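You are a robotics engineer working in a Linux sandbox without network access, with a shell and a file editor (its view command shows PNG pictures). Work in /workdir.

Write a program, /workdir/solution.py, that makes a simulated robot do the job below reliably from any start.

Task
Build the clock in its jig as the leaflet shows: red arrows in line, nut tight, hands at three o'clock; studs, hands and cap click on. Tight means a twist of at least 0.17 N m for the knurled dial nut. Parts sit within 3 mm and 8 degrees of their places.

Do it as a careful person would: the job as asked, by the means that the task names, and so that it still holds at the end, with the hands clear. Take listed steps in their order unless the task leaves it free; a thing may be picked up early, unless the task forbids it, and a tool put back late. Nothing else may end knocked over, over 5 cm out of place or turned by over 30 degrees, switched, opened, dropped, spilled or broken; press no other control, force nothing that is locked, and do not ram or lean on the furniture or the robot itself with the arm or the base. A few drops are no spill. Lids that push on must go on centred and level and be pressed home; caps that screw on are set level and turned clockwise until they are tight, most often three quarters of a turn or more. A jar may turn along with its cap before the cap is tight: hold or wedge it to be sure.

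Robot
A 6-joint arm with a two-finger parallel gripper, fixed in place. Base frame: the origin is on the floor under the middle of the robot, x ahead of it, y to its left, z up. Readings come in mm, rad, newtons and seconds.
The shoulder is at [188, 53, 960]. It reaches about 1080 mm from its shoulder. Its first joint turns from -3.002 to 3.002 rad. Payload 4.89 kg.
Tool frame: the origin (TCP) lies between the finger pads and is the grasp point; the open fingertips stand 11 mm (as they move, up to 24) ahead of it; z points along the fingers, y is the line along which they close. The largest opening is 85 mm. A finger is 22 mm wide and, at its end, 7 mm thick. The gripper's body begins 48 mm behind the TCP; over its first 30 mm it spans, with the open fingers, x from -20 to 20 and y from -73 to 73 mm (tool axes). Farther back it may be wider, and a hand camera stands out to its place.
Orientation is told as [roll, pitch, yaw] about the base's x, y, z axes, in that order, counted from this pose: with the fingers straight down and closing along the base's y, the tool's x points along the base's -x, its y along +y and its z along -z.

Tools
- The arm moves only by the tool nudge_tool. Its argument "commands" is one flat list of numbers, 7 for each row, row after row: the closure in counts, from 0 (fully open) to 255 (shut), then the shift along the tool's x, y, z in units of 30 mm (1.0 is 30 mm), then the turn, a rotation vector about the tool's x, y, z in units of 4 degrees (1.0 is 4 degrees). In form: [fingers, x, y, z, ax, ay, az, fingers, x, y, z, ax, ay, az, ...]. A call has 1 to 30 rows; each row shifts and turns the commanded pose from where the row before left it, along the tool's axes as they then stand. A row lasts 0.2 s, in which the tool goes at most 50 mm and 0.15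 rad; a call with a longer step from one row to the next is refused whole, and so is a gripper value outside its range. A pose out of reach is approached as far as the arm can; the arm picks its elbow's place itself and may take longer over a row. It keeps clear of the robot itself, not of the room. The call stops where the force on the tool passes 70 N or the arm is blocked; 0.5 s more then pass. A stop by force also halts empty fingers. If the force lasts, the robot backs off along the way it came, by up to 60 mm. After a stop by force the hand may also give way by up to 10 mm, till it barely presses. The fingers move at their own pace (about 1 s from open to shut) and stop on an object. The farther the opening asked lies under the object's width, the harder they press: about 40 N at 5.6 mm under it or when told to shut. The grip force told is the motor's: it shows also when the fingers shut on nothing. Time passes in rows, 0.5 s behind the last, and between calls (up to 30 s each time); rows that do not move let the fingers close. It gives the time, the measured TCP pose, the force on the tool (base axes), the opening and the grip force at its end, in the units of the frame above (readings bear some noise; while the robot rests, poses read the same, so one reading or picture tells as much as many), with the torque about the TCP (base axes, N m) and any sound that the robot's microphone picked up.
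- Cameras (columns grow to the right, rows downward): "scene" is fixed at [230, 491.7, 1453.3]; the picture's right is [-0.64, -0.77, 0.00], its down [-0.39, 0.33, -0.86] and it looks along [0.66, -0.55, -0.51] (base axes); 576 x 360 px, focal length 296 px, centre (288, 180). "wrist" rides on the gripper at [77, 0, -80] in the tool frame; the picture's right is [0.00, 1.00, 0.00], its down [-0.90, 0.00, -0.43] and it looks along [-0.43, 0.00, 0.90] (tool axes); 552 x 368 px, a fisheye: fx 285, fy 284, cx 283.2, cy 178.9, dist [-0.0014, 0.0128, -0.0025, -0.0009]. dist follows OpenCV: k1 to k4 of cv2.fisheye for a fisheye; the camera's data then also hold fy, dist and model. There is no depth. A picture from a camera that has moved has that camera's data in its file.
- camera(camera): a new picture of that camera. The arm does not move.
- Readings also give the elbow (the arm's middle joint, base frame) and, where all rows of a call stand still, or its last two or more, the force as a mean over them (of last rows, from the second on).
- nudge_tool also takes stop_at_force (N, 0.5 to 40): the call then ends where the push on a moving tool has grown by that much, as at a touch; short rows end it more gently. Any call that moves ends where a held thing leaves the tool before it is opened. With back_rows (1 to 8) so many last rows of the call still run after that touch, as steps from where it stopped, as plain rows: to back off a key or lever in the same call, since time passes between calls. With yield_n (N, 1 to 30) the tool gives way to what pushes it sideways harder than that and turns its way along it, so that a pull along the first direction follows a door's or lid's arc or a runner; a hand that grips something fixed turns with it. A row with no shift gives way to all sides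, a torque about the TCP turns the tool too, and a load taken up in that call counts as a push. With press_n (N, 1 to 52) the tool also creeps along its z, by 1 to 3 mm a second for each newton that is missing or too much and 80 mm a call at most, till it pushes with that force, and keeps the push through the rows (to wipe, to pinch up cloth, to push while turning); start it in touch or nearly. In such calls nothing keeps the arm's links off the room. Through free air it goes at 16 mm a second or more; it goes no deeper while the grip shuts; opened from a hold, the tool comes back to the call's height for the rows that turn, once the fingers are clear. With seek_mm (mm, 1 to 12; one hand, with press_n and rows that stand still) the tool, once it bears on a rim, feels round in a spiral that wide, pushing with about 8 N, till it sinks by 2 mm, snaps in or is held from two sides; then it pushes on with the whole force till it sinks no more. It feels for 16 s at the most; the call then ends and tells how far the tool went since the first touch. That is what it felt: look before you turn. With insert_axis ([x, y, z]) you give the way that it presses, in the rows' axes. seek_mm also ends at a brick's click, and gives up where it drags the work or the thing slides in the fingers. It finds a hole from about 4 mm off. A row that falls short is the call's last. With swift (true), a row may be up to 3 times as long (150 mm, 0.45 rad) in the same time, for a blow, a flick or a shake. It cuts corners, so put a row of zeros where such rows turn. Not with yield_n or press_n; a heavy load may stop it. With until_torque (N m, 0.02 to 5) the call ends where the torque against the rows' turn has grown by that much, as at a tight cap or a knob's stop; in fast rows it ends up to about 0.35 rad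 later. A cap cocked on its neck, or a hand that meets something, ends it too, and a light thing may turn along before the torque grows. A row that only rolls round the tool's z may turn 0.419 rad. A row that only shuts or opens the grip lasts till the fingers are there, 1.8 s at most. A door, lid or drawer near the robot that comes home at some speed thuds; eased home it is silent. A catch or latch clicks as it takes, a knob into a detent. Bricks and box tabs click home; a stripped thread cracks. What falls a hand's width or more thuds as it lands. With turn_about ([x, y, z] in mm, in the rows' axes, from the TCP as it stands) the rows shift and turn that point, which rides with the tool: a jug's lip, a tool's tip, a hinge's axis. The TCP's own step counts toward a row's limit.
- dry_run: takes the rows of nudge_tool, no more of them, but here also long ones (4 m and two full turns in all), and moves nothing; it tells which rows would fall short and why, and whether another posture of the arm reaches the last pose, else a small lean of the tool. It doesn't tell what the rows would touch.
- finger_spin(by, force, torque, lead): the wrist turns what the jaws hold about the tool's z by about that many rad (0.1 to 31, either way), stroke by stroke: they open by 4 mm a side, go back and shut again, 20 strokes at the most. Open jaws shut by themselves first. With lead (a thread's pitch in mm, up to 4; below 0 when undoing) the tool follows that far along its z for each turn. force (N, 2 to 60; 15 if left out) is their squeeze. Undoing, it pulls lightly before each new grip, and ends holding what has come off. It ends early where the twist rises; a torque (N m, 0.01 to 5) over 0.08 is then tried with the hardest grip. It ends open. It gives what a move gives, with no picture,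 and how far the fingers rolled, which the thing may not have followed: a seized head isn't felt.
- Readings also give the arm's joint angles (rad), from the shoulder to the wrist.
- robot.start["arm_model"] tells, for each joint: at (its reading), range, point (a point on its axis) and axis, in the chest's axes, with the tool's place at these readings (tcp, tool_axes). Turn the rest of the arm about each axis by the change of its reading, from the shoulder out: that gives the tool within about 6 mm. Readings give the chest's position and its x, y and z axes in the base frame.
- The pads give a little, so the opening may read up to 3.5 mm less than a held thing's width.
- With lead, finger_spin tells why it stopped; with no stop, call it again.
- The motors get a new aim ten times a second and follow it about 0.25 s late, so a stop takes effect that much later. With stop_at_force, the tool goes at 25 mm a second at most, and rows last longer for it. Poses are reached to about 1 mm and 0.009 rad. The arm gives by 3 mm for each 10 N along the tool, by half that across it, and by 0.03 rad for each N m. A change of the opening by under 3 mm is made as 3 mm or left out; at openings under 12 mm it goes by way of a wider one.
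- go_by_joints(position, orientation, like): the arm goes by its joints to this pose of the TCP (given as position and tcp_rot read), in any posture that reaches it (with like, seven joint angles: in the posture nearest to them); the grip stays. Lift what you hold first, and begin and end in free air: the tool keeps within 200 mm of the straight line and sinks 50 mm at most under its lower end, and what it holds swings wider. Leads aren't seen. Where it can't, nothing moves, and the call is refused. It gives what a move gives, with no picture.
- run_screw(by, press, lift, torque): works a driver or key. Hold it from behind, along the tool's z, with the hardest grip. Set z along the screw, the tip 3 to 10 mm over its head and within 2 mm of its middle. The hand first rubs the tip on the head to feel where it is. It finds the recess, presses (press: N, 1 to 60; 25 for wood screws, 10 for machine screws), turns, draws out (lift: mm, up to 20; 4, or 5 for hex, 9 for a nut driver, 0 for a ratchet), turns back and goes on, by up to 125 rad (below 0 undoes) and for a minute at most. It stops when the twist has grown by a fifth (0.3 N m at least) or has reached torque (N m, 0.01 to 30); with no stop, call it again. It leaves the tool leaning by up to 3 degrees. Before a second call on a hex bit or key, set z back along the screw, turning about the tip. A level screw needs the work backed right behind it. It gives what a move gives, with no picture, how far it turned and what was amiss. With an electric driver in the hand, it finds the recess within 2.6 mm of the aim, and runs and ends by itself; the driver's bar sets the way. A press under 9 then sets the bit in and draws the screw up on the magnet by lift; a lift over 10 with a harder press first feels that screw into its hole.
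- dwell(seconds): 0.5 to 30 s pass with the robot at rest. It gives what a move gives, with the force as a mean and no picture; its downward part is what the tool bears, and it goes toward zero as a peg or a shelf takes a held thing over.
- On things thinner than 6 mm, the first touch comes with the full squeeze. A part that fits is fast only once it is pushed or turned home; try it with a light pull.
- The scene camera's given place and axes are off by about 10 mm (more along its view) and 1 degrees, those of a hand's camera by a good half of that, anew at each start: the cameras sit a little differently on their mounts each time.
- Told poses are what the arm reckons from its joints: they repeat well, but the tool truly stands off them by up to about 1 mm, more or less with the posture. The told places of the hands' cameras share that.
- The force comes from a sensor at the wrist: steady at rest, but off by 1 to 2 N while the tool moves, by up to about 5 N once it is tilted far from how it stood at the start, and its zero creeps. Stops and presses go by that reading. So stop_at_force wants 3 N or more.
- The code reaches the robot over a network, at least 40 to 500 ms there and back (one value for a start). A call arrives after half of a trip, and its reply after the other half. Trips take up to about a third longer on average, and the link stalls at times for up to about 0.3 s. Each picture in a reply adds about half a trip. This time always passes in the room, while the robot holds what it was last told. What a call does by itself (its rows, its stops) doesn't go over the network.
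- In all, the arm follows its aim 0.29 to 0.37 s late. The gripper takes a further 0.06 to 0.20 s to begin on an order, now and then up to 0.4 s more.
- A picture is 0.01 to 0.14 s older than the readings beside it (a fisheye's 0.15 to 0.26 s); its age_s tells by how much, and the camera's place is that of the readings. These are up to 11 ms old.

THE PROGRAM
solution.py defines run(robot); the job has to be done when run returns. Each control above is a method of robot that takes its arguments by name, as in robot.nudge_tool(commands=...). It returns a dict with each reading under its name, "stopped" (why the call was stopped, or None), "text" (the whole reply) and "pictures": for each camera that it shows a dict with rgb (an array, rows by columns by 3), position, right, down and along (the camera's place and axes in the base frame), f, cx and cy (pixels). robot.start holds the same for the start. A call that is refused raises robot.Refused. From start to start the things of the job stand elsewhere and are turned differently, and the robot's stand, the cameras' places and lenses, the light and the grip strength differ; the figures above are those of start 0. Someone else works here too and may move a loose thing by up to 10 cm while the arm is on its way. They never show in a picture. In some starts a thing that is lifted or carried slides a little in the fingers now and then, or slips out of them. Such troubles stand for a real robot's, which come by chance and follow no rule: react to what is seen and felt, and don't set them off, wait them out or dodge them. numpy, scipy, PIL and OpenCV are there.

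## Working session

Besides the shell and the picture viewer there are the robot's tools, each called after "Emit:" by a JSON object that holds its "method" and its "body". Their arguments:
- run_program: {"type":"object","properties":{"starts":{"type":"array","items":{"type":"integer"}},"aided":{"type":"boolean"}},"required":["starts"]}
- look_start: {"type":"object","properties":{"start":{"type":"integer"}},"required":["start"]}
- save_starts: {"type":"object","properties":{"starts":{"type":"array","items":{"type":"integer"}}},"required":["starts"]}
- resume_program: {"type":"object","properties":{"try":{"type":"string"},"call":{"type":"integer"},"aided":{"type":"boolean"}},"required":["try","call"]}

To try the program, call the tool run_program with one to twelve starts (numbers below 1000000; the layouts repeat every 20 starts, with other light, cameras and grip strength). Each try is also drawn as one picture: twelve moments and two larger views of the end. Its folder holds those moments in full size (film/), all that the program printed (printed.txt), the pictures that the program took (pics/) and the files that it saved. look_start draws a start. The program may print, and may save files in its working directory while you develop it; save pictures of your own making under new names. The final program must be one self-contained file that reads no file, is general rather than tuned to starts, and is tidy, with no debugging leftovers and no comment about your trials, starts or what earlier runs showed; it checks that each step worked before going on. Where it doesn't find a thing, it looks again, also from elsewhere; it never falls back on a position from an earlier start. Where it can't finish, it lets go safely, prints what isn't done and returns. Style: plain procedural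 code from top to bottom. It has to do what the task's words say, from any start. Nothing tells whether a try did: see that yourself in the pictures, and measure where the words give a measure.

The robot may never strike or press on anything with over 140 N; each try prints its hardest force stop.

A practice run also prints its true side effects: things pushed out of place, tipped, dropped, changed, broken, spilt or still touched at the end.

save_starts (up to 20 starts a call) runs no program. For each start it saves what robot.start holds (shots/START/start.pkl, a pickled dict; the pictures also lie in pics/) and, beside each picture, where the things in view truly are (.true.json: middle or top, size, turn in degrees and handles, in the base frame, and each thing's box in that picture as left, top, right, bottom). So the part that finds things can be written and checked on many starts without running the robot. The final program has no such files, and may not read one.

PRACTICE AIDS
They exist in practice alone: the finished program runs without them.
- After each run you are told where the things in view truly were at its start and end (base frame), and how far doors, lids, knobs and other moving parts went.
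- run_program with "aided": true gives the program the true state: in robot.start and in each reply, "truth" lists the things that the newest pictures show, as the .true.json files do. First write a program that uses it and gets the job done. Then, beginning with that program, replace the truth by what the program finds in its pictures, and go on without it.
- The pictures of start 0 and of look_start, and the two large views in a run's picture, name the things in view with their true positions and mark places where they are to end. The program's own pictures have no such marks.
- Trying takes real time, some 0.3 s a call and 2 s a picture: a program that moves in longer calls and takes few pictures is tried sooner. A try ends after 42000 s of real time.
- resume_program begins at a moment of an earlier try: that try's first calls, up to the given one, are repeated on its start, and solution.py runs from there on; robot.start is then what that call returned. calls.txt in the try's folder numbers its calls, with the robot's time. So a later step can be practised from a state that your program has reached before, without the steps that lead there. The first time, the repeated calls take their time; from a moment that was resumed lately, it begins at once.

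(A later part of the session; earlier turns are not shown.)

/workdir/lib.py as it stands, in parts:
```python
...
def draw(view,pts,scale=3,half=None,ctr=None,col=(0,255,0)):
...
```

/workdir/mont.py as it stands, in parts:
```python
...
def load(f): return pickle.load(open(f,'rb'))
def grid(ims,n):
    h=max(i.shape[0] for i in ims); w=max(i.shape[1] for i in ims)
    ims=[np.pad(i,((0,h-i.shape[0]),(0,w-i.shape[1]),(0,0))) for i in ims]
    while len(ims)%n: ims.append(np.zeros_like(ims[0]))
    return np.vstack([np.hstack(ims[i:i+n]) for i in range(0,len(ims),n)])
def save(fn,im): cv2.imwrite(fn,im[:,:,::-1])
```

```bash
cd /workdir && ls && wc -l src/* *.py && cat src/a_geometry.py src/b_camera.py
```

```text
__pycache__
cal0.py
dev.py
dims.py
geo.py
lib.py
mont.py
pics
runs
shots
solution.py
src
start0
t1.py
v
  163 src/a_geometry.py
   67 src/b_camera.py
   84 src/c_fitting.py
   74 src/e_motion.py
   41 cal0.py
   27 dev.py
   32 dims.py
   32 geo.py
   47 lib.py
    8 mont.py
   29 solution.py
   11 t1.py
  615 total
import cv2
import numpy as np
from scipy.spatial.transform import Rotation

# ---------------------------------------------------------------- poses
# A pose is a 4 x 4 matrix. Lengths are in mm, angles in degrees.

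UP = np.array([0.0, 0.0, 1.0])


def pose(place=(0, 0, 0), yaw=0.0, pitch=0.0, roll=0.0):
    T = np.eye(4)
    T[:3, :3] = Rotation.from_euler("xyz", [roll, pitch, yaw], degrees=True).as_matrix()
    T[:3, 3] = place
    return T


def inverse(T):
    return np.linalg.inv(T)


def carry(T, points):
    return np.asarray(points, float) @ T[:3, :3].T + T[:3, 3]


def shifted(T, by):
    return pose(by) @ T


def stepped(T, step):
    """T moved by three shifts and three turns (rad) along the base axes, about its own origin."""
    out = T.copy()
    out[:3, :3] = Rotation.from_rotvec(step[3:6]).as_matrix() @ T[:3, :3]
    out[:3, 3] += step[:3]
    return out


def turn_between(A, B):
    """The rotation vector (rad, base axes) that leads from A to B."""
    return Rotation.from_matrix(B[:3, :3] @ A[:3, :3].T).as_rotvec()


def angle_between(A, B):
    return np.degrees(np.linalg.norm(turn_between(A, B)))


def gap(A, B):
    return np.linalg.norm(A[:3, 3] - B[:3, 3])


def heading(vector):
    return np.degrees(np.arctan2(vector[1], vector[0]))


def toward(yaw):
    return np.array([np.cos(np.radians(yaw)), np.sin(np.radians(yaw)), 0.0])


def wrap(angle):
    return (angle + 180.0) % 360.0 - 180.0


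def tilt_of(T):
    return np.degrees(np.arccos(np.clip(T[2, 2], -1, 1)))


def unit(vectors):
    return vectors / (np.linalg.norm(vectors, axis=-1, keepdims=True) + 1e-12)


FINGERS_DOWN = pose(pitch=180)


def hand_pose(place, yaw=0.0, pitch=0.0, roll=0.0):
    """A tool pose. At yaw 0 the camera is on the robot's side; pitch below 0 points the fingers ahead."""
    return pose(place, yaw, pitch, roll) @ FINGERS_DOWN


# ---------------------------------------------------------------- shapes
# A shape is a set of convex solids. It is matched to pictures by its edges.


def solid(outline, low, high, weight=1.0, smooth=False, top=None, paint=0.0, frame=None):
    """An upright prism on an anticlockwise outline. Without height it is a flat mark.

    weight tells how plainly its edges show, paint whether it has the shape's colour (1) or not (-1).
    """
    outline = np.array(outline, float)
    top = outline if top is None else np.array(top, float)
    n = len(outline)
    flat = high == low
    corners = np.vstack([np.c_[outline, np.full(n, low)], np.c_[top, np.full(n, high + 0.01 * flat)]])
    if frame is not None:
        corners = carry(frame, corners)
    i = np.arange(n)
    j = (i + 1) % n
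    sides = unit(np.cross(corners[j] - corners[i], corners[i + n] - corners[i]))
    lid = UP if frame is None else frame[:3, 2]
    normals = np.vstack([sides, -lid, lid])
    offsets = np.sum(normals * corners[np.r_[i, 0, n]], axis=1)
    crease = 1.0 if flat else 0.4
    edges = [np.c_[i + n, j + n, i, np.full(n, n + 1), np.full(n, crease)]]
    if not flat:
        edges.append(np.c_[i, j, i, np.full(n, n), np.full(n, crease)])
        edges.append(np.c_[i, i + n, (i - 1) % n, i, np.full(n, 0.0 if smooth else crease)])
    return dict(corners=corners, normals=normals, offsets=offsets, edges=np.vstack(edges),
                weight=weight, flat=flat, paint=paint)


def circle(radius, x=0.0, y=0.0):
    angles = np.linspace(0, 2 * np.pi, 72 if radius > 30 else 24, endpoint=False)
    return np.c_[x + radius * np.cos(angles), y + radius * np.sin(angles)]


def disc(radius, low, high, x=0.0, y=0.0, top_radius=None, **options):
    top = None if top_radius is None else circle(top_radius, x, y)
    return solid(circle(radius, x, y), low, high, smooth=True, top=top, **options)


def box(x0, x1, y0, y1, low, high, **options):
    return solid([(x0, y0), (x1, y0), (x1, y1), (x0, y1)], low, high, **options)


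def arrow(base, tip, half_width, level, **options):
    return solid([(base, -half_width), (tip, 0), (base, half_width)], level, level, **options)


def hidden(solids, points, eye):
    """Which points lie in or behind one of the solids, seen from the eye."""
    out = np.zeros(len(points), bool)
    for s in solids:
        if s["flat"]:
            continue
        start = points @ s["normals"].T - s["offsets"] + 0.05
        slope = (eye - points) @ s["normals"].T
        cross = -start / np.where(np.abs(slope) < 1e-9, 1e-9, slope)
        enter = np.where(slope < 0, cross, 0).max(axis=1).clip(0)
        leave = np.where(slope >= 0, cross, 1).min(axis=1)
        out |= enter < leave
    return out


def edge_points(solids, eye, spacing):
    """Points on the edges that the eye sees, with their directions and weights, in the shape's frame."""
    found = []
    for s in solids:
        if s["weight"] == 0:
            continue
        a, b, one, other = s["edges"][:, :4].astype(int).T
        front = s["normals"] @ eye > s["offsets"]
        weight = np.where(front[one] != front[other], 1.0, s["edges"][:, 4] * front[one]) * s["weight"]
        if s["flat"]:
            weight = np.full(len(a), s["weight"] * front[-1])
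        span = s["corners"][b] - s["corners"][a]
        length = np.linalg.norm(span, axis=1)
        count = np.where(weight > 0, np.ceil(length / spacing), 0).astype(int)
        edge = np.repeat(np.arange(len(a)), count)
        share = (np.arange(len(edge)) - np.repeat(np.cumsum(count) - count, count) + 0.5) / count[edge]
        points = s["corners"][a[edge]] + span[edge] * share[:, None]
        found.append(np.c_[points, unit(span[edge]), weight[edge] * length[edge] / count[edge]])
    found = np.vstack(found)
    found = found[~hidden(solids, found[:, :3], eye)]
    return found[:, :3], found[:, 3:6], found[:, 6]
# ---------------------------------------------------------------- the wrist camera

# How the camera truly sits against its told place: three shifts and three turns.
mount = np.zeros(6)


def new_view(picture, tool, opening):
    left, _, right = np.linalg.svd(np.array([picture["right"], picture["down"], picture["along"]], float).T)
    told = np.eye(4)
    told[:3, :3] = left @ right
    told[:3, 3] = picture["position"]
    return dict(rgb=np.asarray(picture["rgb"], np.uint8), told=told, tool=tool, opening=opening,
                focal=np.array([picture["f"], picture["fy"]]), dist=np.array(picture["dist"]),
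                centre=np.array([picture["cx"], picture["cy"]]))


def camera_pose(view, error=None):
    return view["told"] @ stepped(np.eye(4), mount if error is None else error)


def eye_of(view):
    return camera_pose(view)[:3, 3]


def project(view, points, error=None):
    q = carry(inverse(camera_pose(view, error)), points)
    off_axis = np.hypot(q[..., 0], q[..., 1]) + 1e-9
    angle = np.arctan2(off_axis, q[..., 2])
    bent = angle * np.polyval(np.r_[view["dist"][::-1], 1], np.minimum(angle, 1.6) ** 2)
    return q[..., :2] * (bent / off_axis)[..., None] * view["focal"] + view["centre"]


def sample(image, pixels):
    pixels = pixels.astype(np.float32)
    return cv2.remap(image, pixels[..., 0], pixels[..., 1], cv2.INTER_LINEAR, borderMode=cv2.BORDER_REPLICATE)


def gripper_solids(opening, margin=0.0):
    """The fingers, their links and the body, in the tool's frame."""
    half, tip = opening / 2, fingertip(opening)
    parts = []
    for side in (0, 180):
        # Outlines are given in the tool's y and z and are drawn out along its x.
        frame = pose(yaw=side) @ pose(yaw=90, roll=90)
        pad = [(half, tip + margin), (half, tip - 38), (half + 8 + margin, tip - 38),
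               (half + 8 + margin, tip + margin)]
        back = [(half + 6, tip - 6), (half + 6, tip - 40), (half + 24 + margin, tip - 40), (half + 9 + margin, tip - 6)]
        links = [(half, tip - 36), (4, -85), (70, -95), (max(66, half + 34), tip - 58), (half + 24, tip - 36)]
        parts += [solid(pad, -11 - margin, 11 + margin, frame=frame), solid(back, -9 - margin, 9 + margin, frame=frame),
                  solid(links, -20 - margin, 20 + margin, frame=frame)]
    return parts + [box(-24, 24, -40, 40, -90, -46)]


def fingertip(opening):
    """How far the fingertips stand ahead of the TCP."""
    return 11 + np.sqrt(57.5 ** 2 - (opening / 2 - 5.6) ** 2) - 44.1


def in_sight(view, points, margin=1.5):
    """Which points lie inside the picture and not behind the gripper."""
    pixels = project(view, points)
    rows, columns = view["rgb"].shape[:2]
    inside = (pixels > 3).all(axis=1) & (pixels < [columns - 4, rows - 4]).all(axis=1)
    inside &= np.linalg.norm(pixels - view["centre"], axis=1) < 300
    to_tool = inverse(view["tool"])
    return inside & ~hidden(gripper_solids(view["opening"], margin), carry(to_tool, points),
                            carry(to_tool, eye_of(view)))
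```

```bash
cd /workdir && cat src/c_fitting.py src/e_motion.py lib.py dims.py t1.py mont.py cal0.py solution.py
```

```text
# ---------------------------------------------------------------- matching shapes to pictures


def edge_strength(step, colour, level, shading):
    """How strongly a step between two colours speaks for an edge.

    A change of hue counts in full. A change of brightness, which may be a shadow, counts by the share `shading`.
    """
    hue = np.cross(step, colour) / level ** 2
    return np.concatenate([hue, shading * step.sum(axis=-1, keepdims=True) / (np.sqrt(3) * level)], axis=-1)


def trace_edges(view, shape, T, reach, blockers=()):
    """Look across each edge of the shape for the nearest clear edge in the picture."""
    eye = eye_of(view)
    distance = np.linalg.norm(eye - T[:3, 3])
    local, along, weight = edge_points(shape["solids"], carry(inverse(T), eye), max(distance / 140, shape["spacing"]))
    points = carry(T, local)
    keep = in_sight(view, points) & ~hidden(blockers, points, eye)
    seen = weight[keep].sum() / max(weight.sum(), 1e-9)
    if keep.sum() < 4:
        return None
    local, along, weight, points = local[keep], along[keep], weight[keep], points[keep]
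    pixels = project(view, points)
    tangent = project(view, carry(T, local + 0.1 * along)) - pixels
    weight = weight * np.linalg.norm(tangent, axis=1) * 10
    across = unit(tangent)[:, ::-1] * [1, -1]
    offsets = np.arange(-reach - 1.5, reach + 1.6, 0.5)
    line = pixels[:, None] + across[:, None] * offsets[None, :, None]
    image = cv2.GaussianBlur(view["rgb"].astype(np.float32), (0, 0), 0.6)
    sideways = unit(tangent)[:, None] * 0.8
    before, after = sample(image, line - sideways), sample(image, line + sideways)
    colours = (before + after) / 2
    level = np.linalg.norm(colours, axis=2).mean(axis=1)[:, None, None] + 30
    middle = colours[:, 2:-2]
    strength = np.linalg.norm(edge_strength((colours[:, 4:] - colours[:, :-4]), middle, level, shape["shading"]), axis=2)
    crosswise = np.linalg.norm(edge_strength((after - before)[:, 2:-2] * 1.25, middle, level, shape["shading"]), axis=2)
    offsets = offsets[2:-2]
    left, centre, right = strength[:, :-2], strength[:, 1:-1], strength[:, 2:]
    clear = (centre >= left) & (centre >= right) & (centre > 1.3 * crosswise[:, 1:-1])
    merit = clear * np.sqrt(centre) * np.exp(-0.5 * (offsets[1:-1] / (0.8 * reach)) ** 2)
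    row, best = np.arange(len(pixels)), merit.argmax(axis=1)
    bend = (2 * centre - left - right)[row, best] + 1e-9
    offset = offsets[1:-1][best] + 0.25 * np.clip((right - left)[row, best] / bend, -1, 1)
    peak = (centre * clear)[row, best]
    return dict(view=view, local=local, across=across, target=pixels + across * offset[:, None], miss=offset,
                weight=weight, trust=peak ** 2 / (peak ** 2 + 0.03 ** 2), seen=seen)


def edge_misses(traces, T, error=None):
    return np.concatenate([np.sum((project(t["view"], carry(T, t["local"]), error) - t["target"]) * t["across"], axis=1)
                           for t in traces])


def solve_robustly(misses, start, weight, prior, spread, scale):
    """Gauss-Newton steps on misses(x) in pixels, with outliers weighed down and x held near the prior."""
    x = start.copy()
    nudges = np.diag(np.minimum(spread, 1.0) * 1e-3)
    for _ in range(4):
        now = misses(x)
        slopes = np.stack([(misses(x + n) - now) / n.sum() for n in nudges], axis=1)
        w = weight / (1 + (now / scale) ** 2) ** 2
        hold = np.diag(1 / spread ** 2)
        x -= np.linalg.solve(slopes.T @ (slopes * w[:, None]) + hold, slopes.T @ (w * now) + hold @ (x - prior))
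    return x


def support(traces):
    """The share of a shape's edges that the pictures bear out."""
    total = sum(t["weight"].sum() for t in traces)
    return sum((t["weight"] * t["trust"] * np.exp(-0.5 * (t["miss"] / 0.9) ** 2)).sum() for t in traces) / max(total, 1e-9)


def fit(views, shape, T, spread, reaches=(5, 3, 2, 2), blockers=()):
    """Refine a pose. spread: how far it may be off, in mm and degrees, along and about the base axes."""
    spread = np.array(spread, float) * [1, 1, 1, *[np.pi / 180] * 3]
    step, traces = np.zeros(6), []
    for reach in (*reaches, None):
        traces = [t for t in (trace_edges(v, shape, stepped(T, step), reach or 2, blockers) for v in views) if t]
        if not traces or reach is None:
            break
        weight = np.concatenate([t["weight"] * t["trust"] for t in traces]) / 4
        step = solve_robustly(lambda x: edge_misses(traces, stepped(T, x)), step, weight, 0 * step, spread, 0.5 * reach)
    return stepped(T, step), support(traces)
# ---------------------------------------------------------------- moving the arm

# aim: the commanded tool pose; tool: the measured one; counts: the commanded closure.
arm = dict(aim=None, tool=None, counts=0, reply=None, offsets=[])


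def note(reply):
    arm["reply"] = reply
    arm["tool"] = hand_pose(reply["position"], *np.degrees(reply["tcp_rot"][::-1]))
    return reply


def opening():
    return arm["reply"]["grip_width"]


def counts_for(width):
    return float(np.clip((85.2 - width) / 0.3341, 0, 255))


def between(A, B, share):
    return stepped(A, np.r_[B[:3, 3] - A[:3, 3], turn_between(A, B)] * share)


def line_to(start, goal, step=40.0, turn=7.0):
    count = int(max(1, np.ceil(gap(start, goal) / step), np.ceil(angle_between(start, goal) / turn)))
    return [between(start, goal, (i + 1) / count) for i in range(count)]


def rows_for(poses, counts):
    rows, last = [], arm["aim"]
    for T, closure in zip(poses, np.broadcast_to(counts, len(poses))):
        step = inverse(last) @ T
        rows += [closure, *(step[:3, 3] / 30), *(Rotation.from_matrix(step[:3, :3]).as_rotvec(degrees=True) / 4)]
        last = T
    return [float(x) for x in rows]


def follow(robot, poses, counts=None, **options):
    """Send the tool through the poses, a row each. True if nothing stopped it."""
    counts = np.broadcast_to(arm["counts"] if counts is None else counts, len(poses))
    for first in range(0, len(poses), 30):
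        part = slice(first, first + 30)
        reply = note(robot.nudge_tool(commands=rows_for(poses[part], counts[part]), **options))
        arm["aim"], arm["counts"] = poses[part][-1], counts[part][-1]
        if reply["stopped"] or "press_n" in options:
            arm["aim"] = arm["tool"]
        if reply["stopped"]:
            return False
    return True


def go(robot, goal, step=40.0, turn=7.0, **options):
    return follow(robot, line_to(arm["aim"], goal, step, turn), **options)


def set_fingers(robot, width):
    follow(robot, [arm["aim"]] * 2, counts_for(width))


def rest(robot):
    return note(robot.dwell(seconds=0.5))


def look(robot):
    """A wrist picture of the arm at rest."""
    rest(robot)
    view = new_view(robot.camera(camera="wrist")["pictures"]["wrist"], arm["tool"], opening())
    # The camera's place is told more finely than the tool's, so the tool's is worked out from it.
    arm["offsets"].append(inverse(view["tool"]) @ view["told"])
    offset = pose(np.mean(arm["offsets"], axis=0)[:3, 3])
    offset[:3, :3] = Rotation.from_matrix(np.array(arm["offsets"])[:, :3, :3]).mean().as_matrix()
    arm["tool"] = view["tool"] = view["told"] @ inverse(offset)
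    return view
import glob,pickle
for _f in sorted(glob.glob('/workdir/src/[a-z]_*.py')): exec(compile(open(_f).read(),_f,'exec'))
from mont import grid,save,load
def oldview(f):
    d=load(f); T=np.eye(4); T[:3,:3]=d['R']; T[:3,3]=d['p']
    v=new_view(d['pic'],T,d['r']['grip_width']); v['truth']=d['truth']; return v
def draw(view,pts,scale=3,half=None,ctr=None,col=(0,255,0)):
    uv=project(view,pts) if len(pts) else np.zeros((0,2))
    im=view['rgb']; o=np.zeros(2)
    if half:
        c=project(view,ctr) if ctr is not None else uv.mean(0)
        o=np.round(c).astype(int)-half
        im=cv2.warpAffine(im,np.array([[1,0,-o[0]],[0,1,-o[1]]],float),(2*half,2*half))
    im=cv2.resize(im,None,fx=scale,fy=scale,interpolation=cv2.INTER_CUBIC)
    for p in (uv-o+.5)*scale-.5: cv2.circle(im,(int(round(p[0])),int(round(p[1]))),1 if scale>2.5 else 0,col,-1)
    return im
import os,time
np.set_printoptions(suppress=True,linewidth=200,precision=2)
def eul(T): return np.round(Rotation.from_matrix((T@FINGERS_DOWN)[:3,:3]).as_euler('xyz',degrees=True),1)
def peul(T): return np.round(Rotation.from_matrix(T[:3,:3]).as_euler('xyz',degrees=True),1)
class Spy:
    """logs calls, keeps truth"""
    def __init__(s,robot,verbose=False):
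        s.r=robot; s.start=robot.start; s.Refused=robot.Refused; s.truth=robot.start.get('truth'); s.verbose=verbose; s.n=0; s.log=open('log.txt','w'); s.tag=''
    def __getattr__(s,name):
        def call(**kw):
            s.n+=1
            r=getattr(s.r,name)(**kw)
            if r.get('truth') and name=='camera': s.truth=r['truth']
            if name not in('camera',):
                std=('time','position','tcp_rot','ft_force','torque','grip_width','finger_force','joint','elbow','chest','mean force')
                extra=[l for l in r['text'].split('\n') if not l.startswith(std)]
                o={k:v for k,v in kw.items() if k!='commands'}
                line=f"#{s.n} {r.get('time')} {name[:5]} {o if name!='dwell' else ''} p={r.get('position')} F={r.get('mean force',r.get('ft_force'))} M={r.get('torque')} w={r.get('grip_width')}/{r.get('finger_force')} {r['stopped'] or ''} {extra or ''}"
                print(line,file=s.log,flush=True)
                if s.verbose and (name!='dwell' or s.verbose>1): print(line)
            return r
        return call
_look=look
def look(robot):
    v=_look(robot); v['truth']=robot.truth; v['call']=robot.n; v['mount']=mount.copy(); v['aim']=arm['aim']
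    pickle.dump({k:x for k,x in v.items()},open(f'v{robot.n:04d}{robot.tag}.pkl','wb')); return v
def begin(robot,verbose=False):
    robot=Spy(robot,verbose); note(robot.start); arm['aim']=arm['tool']; 
    arm['counts']=0 if robot.start['finger_force']<5 and opening()>84 else counts_for(opening()-(8 if robot.start['finger_force']>5 else 0)); return robot
def truth(robot,name): return [t for t in robot.truth if name in t['name']]
def tr(robot,name): return [(t['centre'],t['yaw'],t['tilt'],t['foot_top_z']) for t in truth(robot,name)]
from lib import *
np.set_printoptions(suppress=True,linewidth=200,precision=2)
def fitdims(views,make,d0,T,spread,reaches=(4,3,2,2,1.5,1.5),dsp=2.0,blockers=()):
    """fit dimension dict + pose by finite differences: sample points are matched by nearest neighbour"""
    from scipy.spatial import cKDTree
    keys=list(d0); d=np.array([d0[k] for k in keys],float); dd0=d.copy()
    spread=np.array(spread,float)*[1,1,1,*[np.pi/180]*3]; step=np.zeros(6)
    for reach in reaches:
        sh=make(**dict(zip(keys,d)))
        tr=[t for t in (trace_edges(v,sh,stepped(T,step),reach,blockers) for v in views) if t]
        for t in tr:
            eye=carry(inverse(stepped(T,step)),eye_of(t['view'])); sp=max(np.linalg.norm(eye)/140,sh['spacing']); J=[]
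            for i in range(len(d)):
                e=d.copy(); e[i]+=.002
                q=edge_points(make(**dict(zip(keys,e)))['solids'],eye,sp)[0]
                dist,j=cKDTree(q).query(t['local']); J.append((q[j]-t['local'])*(dist<.02)[:,None]/.002)
            t['J']=np.array(J); t['l0']=t['local'].copy()
        def mis(x):
            for t in tr: t['local']=t['l0']+np.tensordot(x[6:]-d,t['J'],1)
            return edge_misses(tr,stepped(T,x[:6]))
        w=np.concatenate([t['weight']*t['trust'] for t in tr])/4
        x=solve_robustly(mis,np.r_[step,d],w,np.r_[0*step,dd0],np.r_[spread,np.full(len(d),dsp)],.5*reach)
        step,d=x[:6],x[6:]
    Tn=stepped(T,step); out=dict(zip(keys,np.round(d,2).tolist()))
    print(out,'\n pose',Tn[:3,3],Rotation.from_matrix(Tn[:3,:3]).as_euler('xyz',degrees=True),'support %.2f'%support(tr))
    return make(**out),Tn
def show(views,sh,T,half,scale,ctr=(0,0,0),sp=1.5):
    o=[]
    for v in views:
        p=carry(T,edge_points(sh['solids'],carry(inverse(T),eye_of(v)),sp)[0]); p=p[in_sight(v,p)]
        o.append(draw(v,p,scale,half,carry(T,ctr)))
    return o
from dims import *
def jig(x0,x1,hy,sr,sz,ab,at,aw,wi,wo,wh,gp,pr,pd,ph,sd,az):
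    S=[box(x0,x1,-hy,hy,-8,0)]+[disc(sr,sz,sz,a*sd,b*sd) for a in(-1,1) for b in (-1,1)]+[arrow(ab,at,aw,az)]
    S+=[box(-wo,-wi,-wo,wo,0,wh),box(-wi,wi,wi,wo,0,wh),box(-wi,wi,-wo,-wi,0,wh),box(wi,wo,gp,wo,0,wh),box(wi,wo,-wo,-gp,0,wh)]
    S+=[disc(pr,0,ph,*(toward(a)[:2]*pd)) for a in (0,90,180,270)]
    return dict(solids=S,spacing=2,shading=.5)
for s in (10,50):
    V=[oldview(f) for f in sorted(glob.glob(f'runs/006_start{s}/*jig.pkl'))]
    mount[:]=np.load(f'v/mount{s}.npy')[:6]
    sh,T=fitdims(V,jig,dict(x0=-87,x1=125,hy=87,sr=4,sz=.7,ab=98,at=121,aw=13.5,wi=29,wo=37,wh=10,gp=14,pr=8,pd=70,ph=18,sd=76,az=.3),pose((560,-150.5,748)),[2,2,.5,.1,.1,2])
save('v/a.png',grid(show([V[1],V[9]],sh,T,150,3,sp=3)+[draw(v,carry(v['tool'],np.vstack([edge_points(gripper_solids(v['opening']),carry(inverse(v['tool']),eye_of(v)),2)[0]])),1.6) for v in [oldview(f) for f in sorted(glob.glob(f'runs/006_start50/*_g*.pkl'))[0:7:6]]],2))
import cv2,numpy as np,glob,pickle,sys
def load(f): return pickle.load(open(f,'rb'))
def grid(ims,n):
    h=max(i.shape[0] for i in ims); w=max(i.shape[1] for i in ims)
    ims=[np.pad(i,((0,h-i.shape[0]),(0,w-i.shape[1]),(0,0))) for i in ims]
    while len(ims)%n: ims.append(np.zeros_like(ims[0]))
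    return np.vstack([np.hstack(ims[i:i+n]) for i in range(0,len(ims),n)])
def save(fn,im): cv2.imwrite(fn,im[:,:,::-1])
from lib import *
import lib
from scipy.optimize import least_squares
# point features by blobs: screws + arrow centroid
def feats(v):
    out={}
    xs=np.arange(430,740,.5); ys=np.arange(-270,-30,.5); X,Y=np.meshgrid(xs,ys,indexing='ij'); P=np.stack([X,Y,0*X+748],-1)
    uv=project(v,P); im=sample(v['rgb'],uv).astype(np.float32)
    ok=(uv[...,0]>25)&(uv[...,0]<545)&(uv[...,1]>5)&(uv[...,1]<362)
    R,G,B=im[...,0],im[...,1],im[...,2]
    red=(R-G)/(R+G+10); ch=(R-B)/(R+B+10)
    sc=cv2.GaussianBlur(ch,(0,0),12)-cv2.GaussianBlur(ch,(0,0),5)
    for k,(x,y) in dict(a=(640,-76),b=(640,-235),c=(482,-76),d=(482,-235),r=(672,-155)).items():
        m=(np.hypot(X-x,Y-y)<18)&ok
        if m.sum()<1500: continue
        if k=='r':
            w=(red>.3)&(np.hypot(X-x,Y-y)<35)
            if not 1200<w.sum()<1900 or not ok[w].all(): continue
        else:
            L=R; s=cv2.GaussianBlur(L,(0,0),12)-cv2.GaussianBlur(L,(0,0),5); s=np.minimum(s/150,sc*3)*m
            i=np.unravel_index(s.argmax(),s.shape); d=np.hypot(X-X[i],Y-Y[i]); ring=(d>5.5)&(d<7.5)
            c=R-B; bg=np.median(c[ring])
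            if c[ring].min()<.6*bg or c[d<2].mean()>.3*bg or not ok[ring].all(): continue
            w=(c<bg*.5)&(d<6.5)
        out[k]=project(v,P[w].mean(0))
    return out
for s in (10,50):
    V=[oldview(f) for f in sorted(glob.glob(f'runs/006_start{s}/*jig.pkl'))]
    mount[:]=0
    F=[feats(v) for v in V]; keys='abcdr'
    def res(x,pr=False):
        o=[]
        for v,f in zip(V,F):
            e=[project(v,x[7+3*keys.index(k):10+3*keys.index(k)],x[:7])-uv for k,uv in f.items()]
            if pr: print(''.join(f),np.round(np.ravel(e),1))
            o+=e
        return np.ravel(o)
    x=np.r_[np.zeros(7),640,-76,748,640,-235,748,482,-76,748,482,-235,748,672,-155,748]
    r=least_squares(res,x,loss='soft_l1',x_scale='jac'); res(r.x,True)
    print(s,np.round(r.x[:7],4),'\n',np.round(r.x[7:].reshape(-1,3),2)); print('sd',np.round(np.sqrt(np.diag(np.linalg.inv(r.jac.T@r.jac)))*.35,4)[:10])
    np.save(f'v/mount{s}.npy',r.x[:7])
import sys; sys.path.insert(0,'/workdir')
from lib import *
def run(robot):
    robot=begin(robot); mount[:]=np.load('/workdir/v/mount50.npy')[:6]
    go(robot,hand_pose((480,-300,950))); look(robot)
    todo=[('board',[600,-425,755],190)]
    for n,k in [('clock movement','mov'),('clock hanger','hang'),('knurled dial nut','nut'),('twelve stud','tw'),('hour stud','stud'),('centre cap','cap'),('short hour hand','hh'),('long minute hand','mh'),('poured dial','dial')]:
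        todo.append((k,n,{'dial':170,'mov':140}.get(k,120)))
    for k,n,dist in todo:
        robot.tag=k
        for yaw,pitch in [(0,20),(-140,0),(-70,-25),(0,-35 if k not in('dial','board') else -10),(70,-25),(130,0)]:
            if isinstance(n,str) and truth(robot,n): c=np.array(truth(robot,n)[-1]['centre'],float)
            elif not isinstance(n,str): c=np.array(n,float)
            T=hand_pose((0,0,0),yaw,pitch); R=T[:3,:3]
            d=unit(R@np.array([-0.43,0,0.9])-(0.25*R@np.array([-0.9,0,-0.43]) if pitch<=0 else 0))
            p=c-d*(dist+(10 if pitch<0 else 0))-R@np.array([77,0,-80]); p[2]=max(p[2],785 if k not in('mov','dial') else 822)
            T[:3,3]=p
            go(robot,shifted(arm['aim'],(0,0,860-arm['aim'][2,3])))
            if yaw==0 and pitch==20 or yaw==-140: go(robot,hand_pose((*p[:2],860)))
            go(robot,shifted(T,(0,0,860-p[2]))); go(robot,T); look(robot)
    # touches
    robot.tag='touch'
    go(robot,hand_pose((480,200,880),0)); 
    P=np.array([520,330,830])
    for w,pitch,roll in [(85,0,0),(30,0,0),(14,0,0),(0,0,0),(14,-20,0),(14,20,0),(14,45,0),(14,-35,0),(14,-45,0),(14,-55,0),(14,0,-30),(14,0,-55),(6,0,-60),(6,0,-66),(6,0,-72),(6,0,-78),(24,0,-60),(24,0,-66),(24,0,-72),(24,0,-78)]:
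        T=hand_pose(P,0,pitch,roll); go(robot,T); set_fingers(robot,w); go(robot,shifted(T,(0,0,-20)))
        ok=go(robot,shifted(T,(0,0,-85)),step=2.5,stop_at_force=4); r=arm['reply']; z1=arm['tool'][2,3]; r=rest(robot); F=r['mean force']
        print(w,round(opening(),1),pitch,roll,'z',z1,arm['tool'][2,3],'F',F,'M',r['torque'],'free z %.1f'%(arm['tool'][2,3]-740), ok)
        a=arm['aim']; go(robot,shifted(a,(0,0,10))); print('     after +10',arm['tool'][:3,3]-a[:3,3]); go(robot,T)
```

```bash
cd /workdir && ls runs/008_start50 | head -100; grep -n "\[\'" runs/008_start50/log.txt | head -10 | cut -c1-600; cat shots/10/pics/*true.json | head -c 3500
```

```text
calls.txt
film
film.png
log.txt
pics
printed.txt
solution.py
v0003.pkl
v0009board.pkl
v0015board.pkl
v0020board.pkl
v0025board.pkl
v0030board.pkl
v0035board.pkl
v0041mov.pkl
v0047mov.pkl
v0052mov.pkl
v0057mov.pkl
v0062mov.pkl
v0067mov.pkl
v0073hang.pkl
v0079hang.pkl
v0084hang.pkl
v0089hang.pkl
v0094hang.pkl
v0099hang.pkl
v0105nut.pkl
v0111nut.pkl
v0116nut.pkl
v0121nut.pkl
v0126nut.pkl
v0131nut.pkl
v0137tw.pkl
v0143tw.pkl
v0148tw.pkl
v0153tw.pkl
v0158tw.pkl
v0163tw.pkl
v0169stud.pkl
v0175stud.pkl
v0180stud.pkl
v0185stud.pkl
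v0190stud.pkl
v0195stud.pkl
v0201cap.pkl
v0207cap.pkl
v0212cap.pkl
v0217cap.pkl
v0222cap.pkl
v0227cap.pkl
v0233hh.pkl
v0239hh.pkl
v0244hh.pkl
v0249hh.pkl
v0254hh.pkl
v0259hh.pkl
v0265mh.pkl
v0271mh.pkl
v0276mh.pkl
v0281mh.pkl
v0286mh.pkl
v0291mh.pkl
v0297dial.pkl
v0303dial.pkl
v0308dial.pkl
v0313dial.pkl
v0318dial.pkl
v0323dial.pkl
{"time_s": 0.0, "things": [{"name": "clock movement", "centre": [474.0, -530.0, 768.0], "size": [56.0, 56.0, 57.0], "yaw": -70.0, "tilt": 0, "foot_top_z": [740.0, 797.0], "box": [310, 168, 324, 180]}, {"name": "clock hanger", "centre": [639.0, -280.0, 745.0], "size": [24.0, 64.0, 19.0], "yaw": -37.0, "tilt": 22, "foot_top_z": [724.0, 766.0], "box": [266, 195, 280, 201]}, {"name": "poured dial", "centre": [481.0, 37.0, 771.0], "size": [170.0, 170.0, 6.0], "yaw": -34.0, "tilt": 0, "foot_top_z": [768.0, 774.0], "box": [270, 229, 326, 269]}, {"name": "knurled dial nut", "centre": [429.0, -182.0, 744.0], "size": [24.0, 24.0, 9.0], "yaw": 78.0, "tilt": 0, "foot_top_z": [740.0, 749.0], "box": [317, 214, 324, 219]}, {"name": "twelve stud", "centre": [424.0, -325.0, 747.0], "size": [14.0, 14.0, 18.0], "yaw": -114.0, "tilt": 90, "foot_top_z": [740.0, 754.0]}, {"name": "hour stud", "centre": [648.0, -558.0, 747.0], "size": [14.0, 14.0, 18.0], "yaw": 123.0, "tilt": 90, "foot_top_z": [740.0, 754.0]}, {"name": "hour stud", "centre": [709.0, -396.0, 747.0], "size": [14.0, 14.0, 18.0], "yaw": -50.0, "tilt": 90, "foot_top_z": [740.0, 754.0]}, {"name": "hour stud", "centre": [414.0, -379.0, 747.0], "size": [14.0, 14.0, 18.0], "yaw": 147.0, "tilt": 90, "foot_top_z": [740.0, 754.0]}, {"name": "short hour hand", "centre": [610.0, -418.0, 759.0], "size": [50.0, 13.0, 7.0], "yaw": -87.0, "tilt": 0, "foot_top_z": [756.0, 763.0]}, {"name": "long minute hand", "centre":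 [622.0, -494.0, 759.0], "size": [13.0, 66.0, 7.0], "yaw": -87.0, "tilt": 0, "foot_top_z": [756.0, 763.0]}, {"name": "centre cap", "centre": [506.0, -356.0, 745.0], "size": [13.0, 13.0, 11.0], "yaw": -109.0, "tilt": 0, "foot_top_z": [740.0, 751.0]}, {"name": "dial rest", "centre": [481.0, 37.0, 754.0], "size": [96.0, 96.0, 28.0], "yaw": -59.0, "tilt": 0, "foot_top_z": [740.0, 768.0]}, {"name": "clock leaflet", "centre": [848.0, -54.0, 873.0], "size": [420.0, 193.0, 265.0], "yaw": -100.0, "tilt": 0, "foot_top_z": [740.0, 1005.0], "box": [119, 138, 252, 273]}]}{"time_s": 0.0, "things": [{"name": "clock movement", "centre": [474.0, -530.0, 768.0], "size": [56.0, 56.0, 57.0], "yaw": -70.0, "tilt": 0, "foot_top_z": [740.0, 797.0], "box": [-27, 62, 14, 114]}, {"name": "clock hanger", "centre": [639.0, -280.0, 745.0], "size": [24.0, 64.0, 19.0], "yaw": -37.0, "tilt": 22, "foot_top_z": [724.0, 766.0], "box": [89, 150, 120, 182]}, {"name": "poured dial", "centre": [481.0, 37.0, 771.0], "size": [170.0, 170.0, 6.0], "yaw": -34.0, "tilt": 0, "foot_top_z": [768.0, 774.0], "box": [235, -20, 389, 122]}, {"name": "knurled dial nut", "centre": [429.0, -182.0, 744.0], "size": [24.0, 24.0, 9.0], "yaw": 78.0, "tilt": 0, "foot_top_z": [740.0, 749.0], "box": [132, 10, 154, 32]}, {"name": "twelve stud", "centre": [424.0, -325.0, 747.0], "size": [14.0, 14.0, 18.0], "yaw": -114.0, "tilt": 90, "foot_top_z": [740.0, 754.0], "box": [56, 29, 70, 45]}, {"name": "hour stud", "centre": [648.0, -558.0, 747.0], "size": [14.0, 14.0, 18.0], "yaw": 123.0, "tilt": 90, "foot_top_z": [740.0, 754.0], "box": [5, 169, 12, 178]}, {"name": "hour stud", "centre": [709.0, -396.0, 747.0], "size": [14.0, 14.0, 18.0], "yaw": -50.0, "tilt": 90, "foot_top_z": [740.0, 754.0], "box": [62, 199, 70, 209]}, {"name": "hour stud",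 "centre": [414.0, -379.0, 747.0], "size": [14.0, 14.0, 18.0], "yaw": 147.0, "tilt": 90, "foot_top_z": [740.0, 754.0], "box": [34, 30, 47, 46]}, {"name": "short hour hand", "centre": [610.0, -418.0, 759.0], "size": [50.0, 13.0, 7
```

View /workdir/start0/pics/000_scene.png

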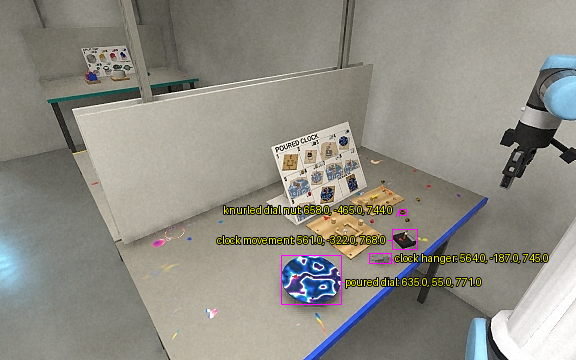

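```bash
cd /workdir && cat > t2.py <<'EOF'
from dims import *
mount[:]=np.load('v/mount50.npy')[:6]
def V(tag): return [load(f) for f in sorted(glob.glob(f'runs/008_start50/v[0-9][0-9][0-9][0-9]{tag}.pkl'))]
def tc(v,n): return [t for t in v['truth'] if n in t['name']][-1]
if __name__=='__main__':
    o=[]
    for tag,n,h in [('mov','clock movement',100),('hang','clock hanger',100)]:
        vs=V(tag); t=tc(vs[0],n); print(t)
        o+=[draw(v,[],2.5,h,np.array(t['centre'])) for v in vs]
    save('v/a.png',grid(o,4))
    o=[]
    for tag,n,h in [('nut','knurled',40),('tw','twelve',40),('stud','hour stud',40),('cap','centre cap',40)]:
        vs=V(tag); t=tc(vs[0],n); print(t)
        o+=[draw(v,[],4,h,np.array(t['centre'])) for v in vs]
    save('v/b.png',grid(o,6))
EOF
python3 t2.py; tail -30 runs/008_start50/log.txt | cut -c1-250 | head -5; grep -n "#32[0-9]" runs/008_start50/log.txt | cut -c1-400
```

```text
{'name': 'clock movement', 'centre': [474.0, -530.0, 768.0], 'size': [56.0, 56.0, 57.0], 'yaw': -70.0, 'tilt': 0, 'foot_top_z': [740.0, 797.0]}
{'name': 'clock hanger', 'centre': [639.0, -280.0, 745.0], 'size': [24.0, 64.0, 19.0], 'yaw': -37.0, 'tilt': 22, 'foot_top_z': [724.0, 766.0]}
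{'name': 'knurled dial nut', 'centre': [429.0, -182.0, 744.0], 'size': [24.0, 24.0, 9.0], 'yaw': 78.0, 'tilt': 0, 'foot_top_z': [740.0, 749.0]}
{'name': 'twelve stud', 'centre': [424.0, -325.0, 747.0], 'size': [14.0, 14.0, 18.0], 'yaw': -114.0, 'tilt': 90, 'foot_top_z': [740.0, 754.0]}
{'name': 'hour stud', 'centre': [414.0, -379.0, 747.0], 'size': [14.0, 14.0, 18.0], 'yaw': 147.0, 'tilt': 90, 'foot_top_z': [740.0, 754.0]}
{'name': 'centre cap', 'centre': [506.0, -356.0, 745.0], 'size': [13.0, 13.0, 11.0], 'yaw': -109.0, 'tilt': 0, 'foot_top_z': [740.0, 751.0]}
#435 629.0 nudge {} p=[766.4, 245.0, 973.2] F=[6.6, -1.2, -0.2] M=[0.1, 0.6, -0.73] w=6.0/0.0  
#436 630.1 nudge {} p=[749.3, 221.1, 1042.4] F=[6.2, -1.7, -1.0] M=[0.06, 0.59, -0.71] w=6.0/0.0  
#437 631.4 nudge {} p=[749.1, 220.2, 1042.7] F=[4.9, -1.1, 0.0] M=[0.13, 0.6, -0.4] w=6.0/0.1  
#438 633.1 nudge {} p=[749.2, 220.4, 1042.7] F=[4.34, -0.88, -0.05] M=[0.11, 0.57, -0.35] w=23.9/0.1  
#439 634.0 nudge {} p=[754.2, 226.9, 1024.1] F=[4.8, -1.1, -0.4] M=[0.11, 0.6, -0.38] w=23.9/0.0  
260:#320 429.3 nudge {} p=[639.6, 33.5, 923.8] F=[-0.4, -1.0, -0.2] M=[0.12, -0.07, 0.01] w=85.1/0.1  
261:#321 430.2 nudge {} p=[638.9, 34.4, 921.7] F=[0.1, -0.4, 0.3] M=[0.05, 0.0, 0.03] w=85.1/0.0  
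262:#322 431.3 dwell  p=[638.9, 34.4, 921.8] F=[-0.01, -0.54, 0.3] M=[0.08, -0.02, 0.02] w=85.1/0.1  
263:#324 436.0 nudge {} p=[705.8, 144.9, 960.4] F=[-0.5, -0.6, -0.3] M=[0.05, -0.09, -0.01] w=85.1/0.1  
264:#325 438.3 nudge {} p=[786.9, 259.0, 926.3] F=[-0.7, -0.6, -0.6] M=[0.08, -0.11, 0.01] w=85.1/0.1  
265:#326 440.2 nudge {} p=[786.6, 260.7, 926.1] F=[-0.83, -0.79, -0.5] M=[0.18, -0.17, -0.01] w=85.1/0.1  
266:#327 441.1 nudge {} p=[787.1, 262.3, 906.8] F=[-0.7, -0.9, 0.7] M=[0.11, -0.1, -0.01] w=85.1/0.0  
267:#328 447.0 nudge {'stop_at_force': 4} p=[787.8, 271.5, 842.1] F=[-0.1, -0.4, 0.4] M=[0.03, -0.03, 0.03] w=85.1/0.0  
268:#329 448.1 dwell  p=[787.7, 271.4, 842.2] F=[-0.24, -0.5, 0.31] M=[0.04, -0.08, 0.01] w=85.1/0.0  
```

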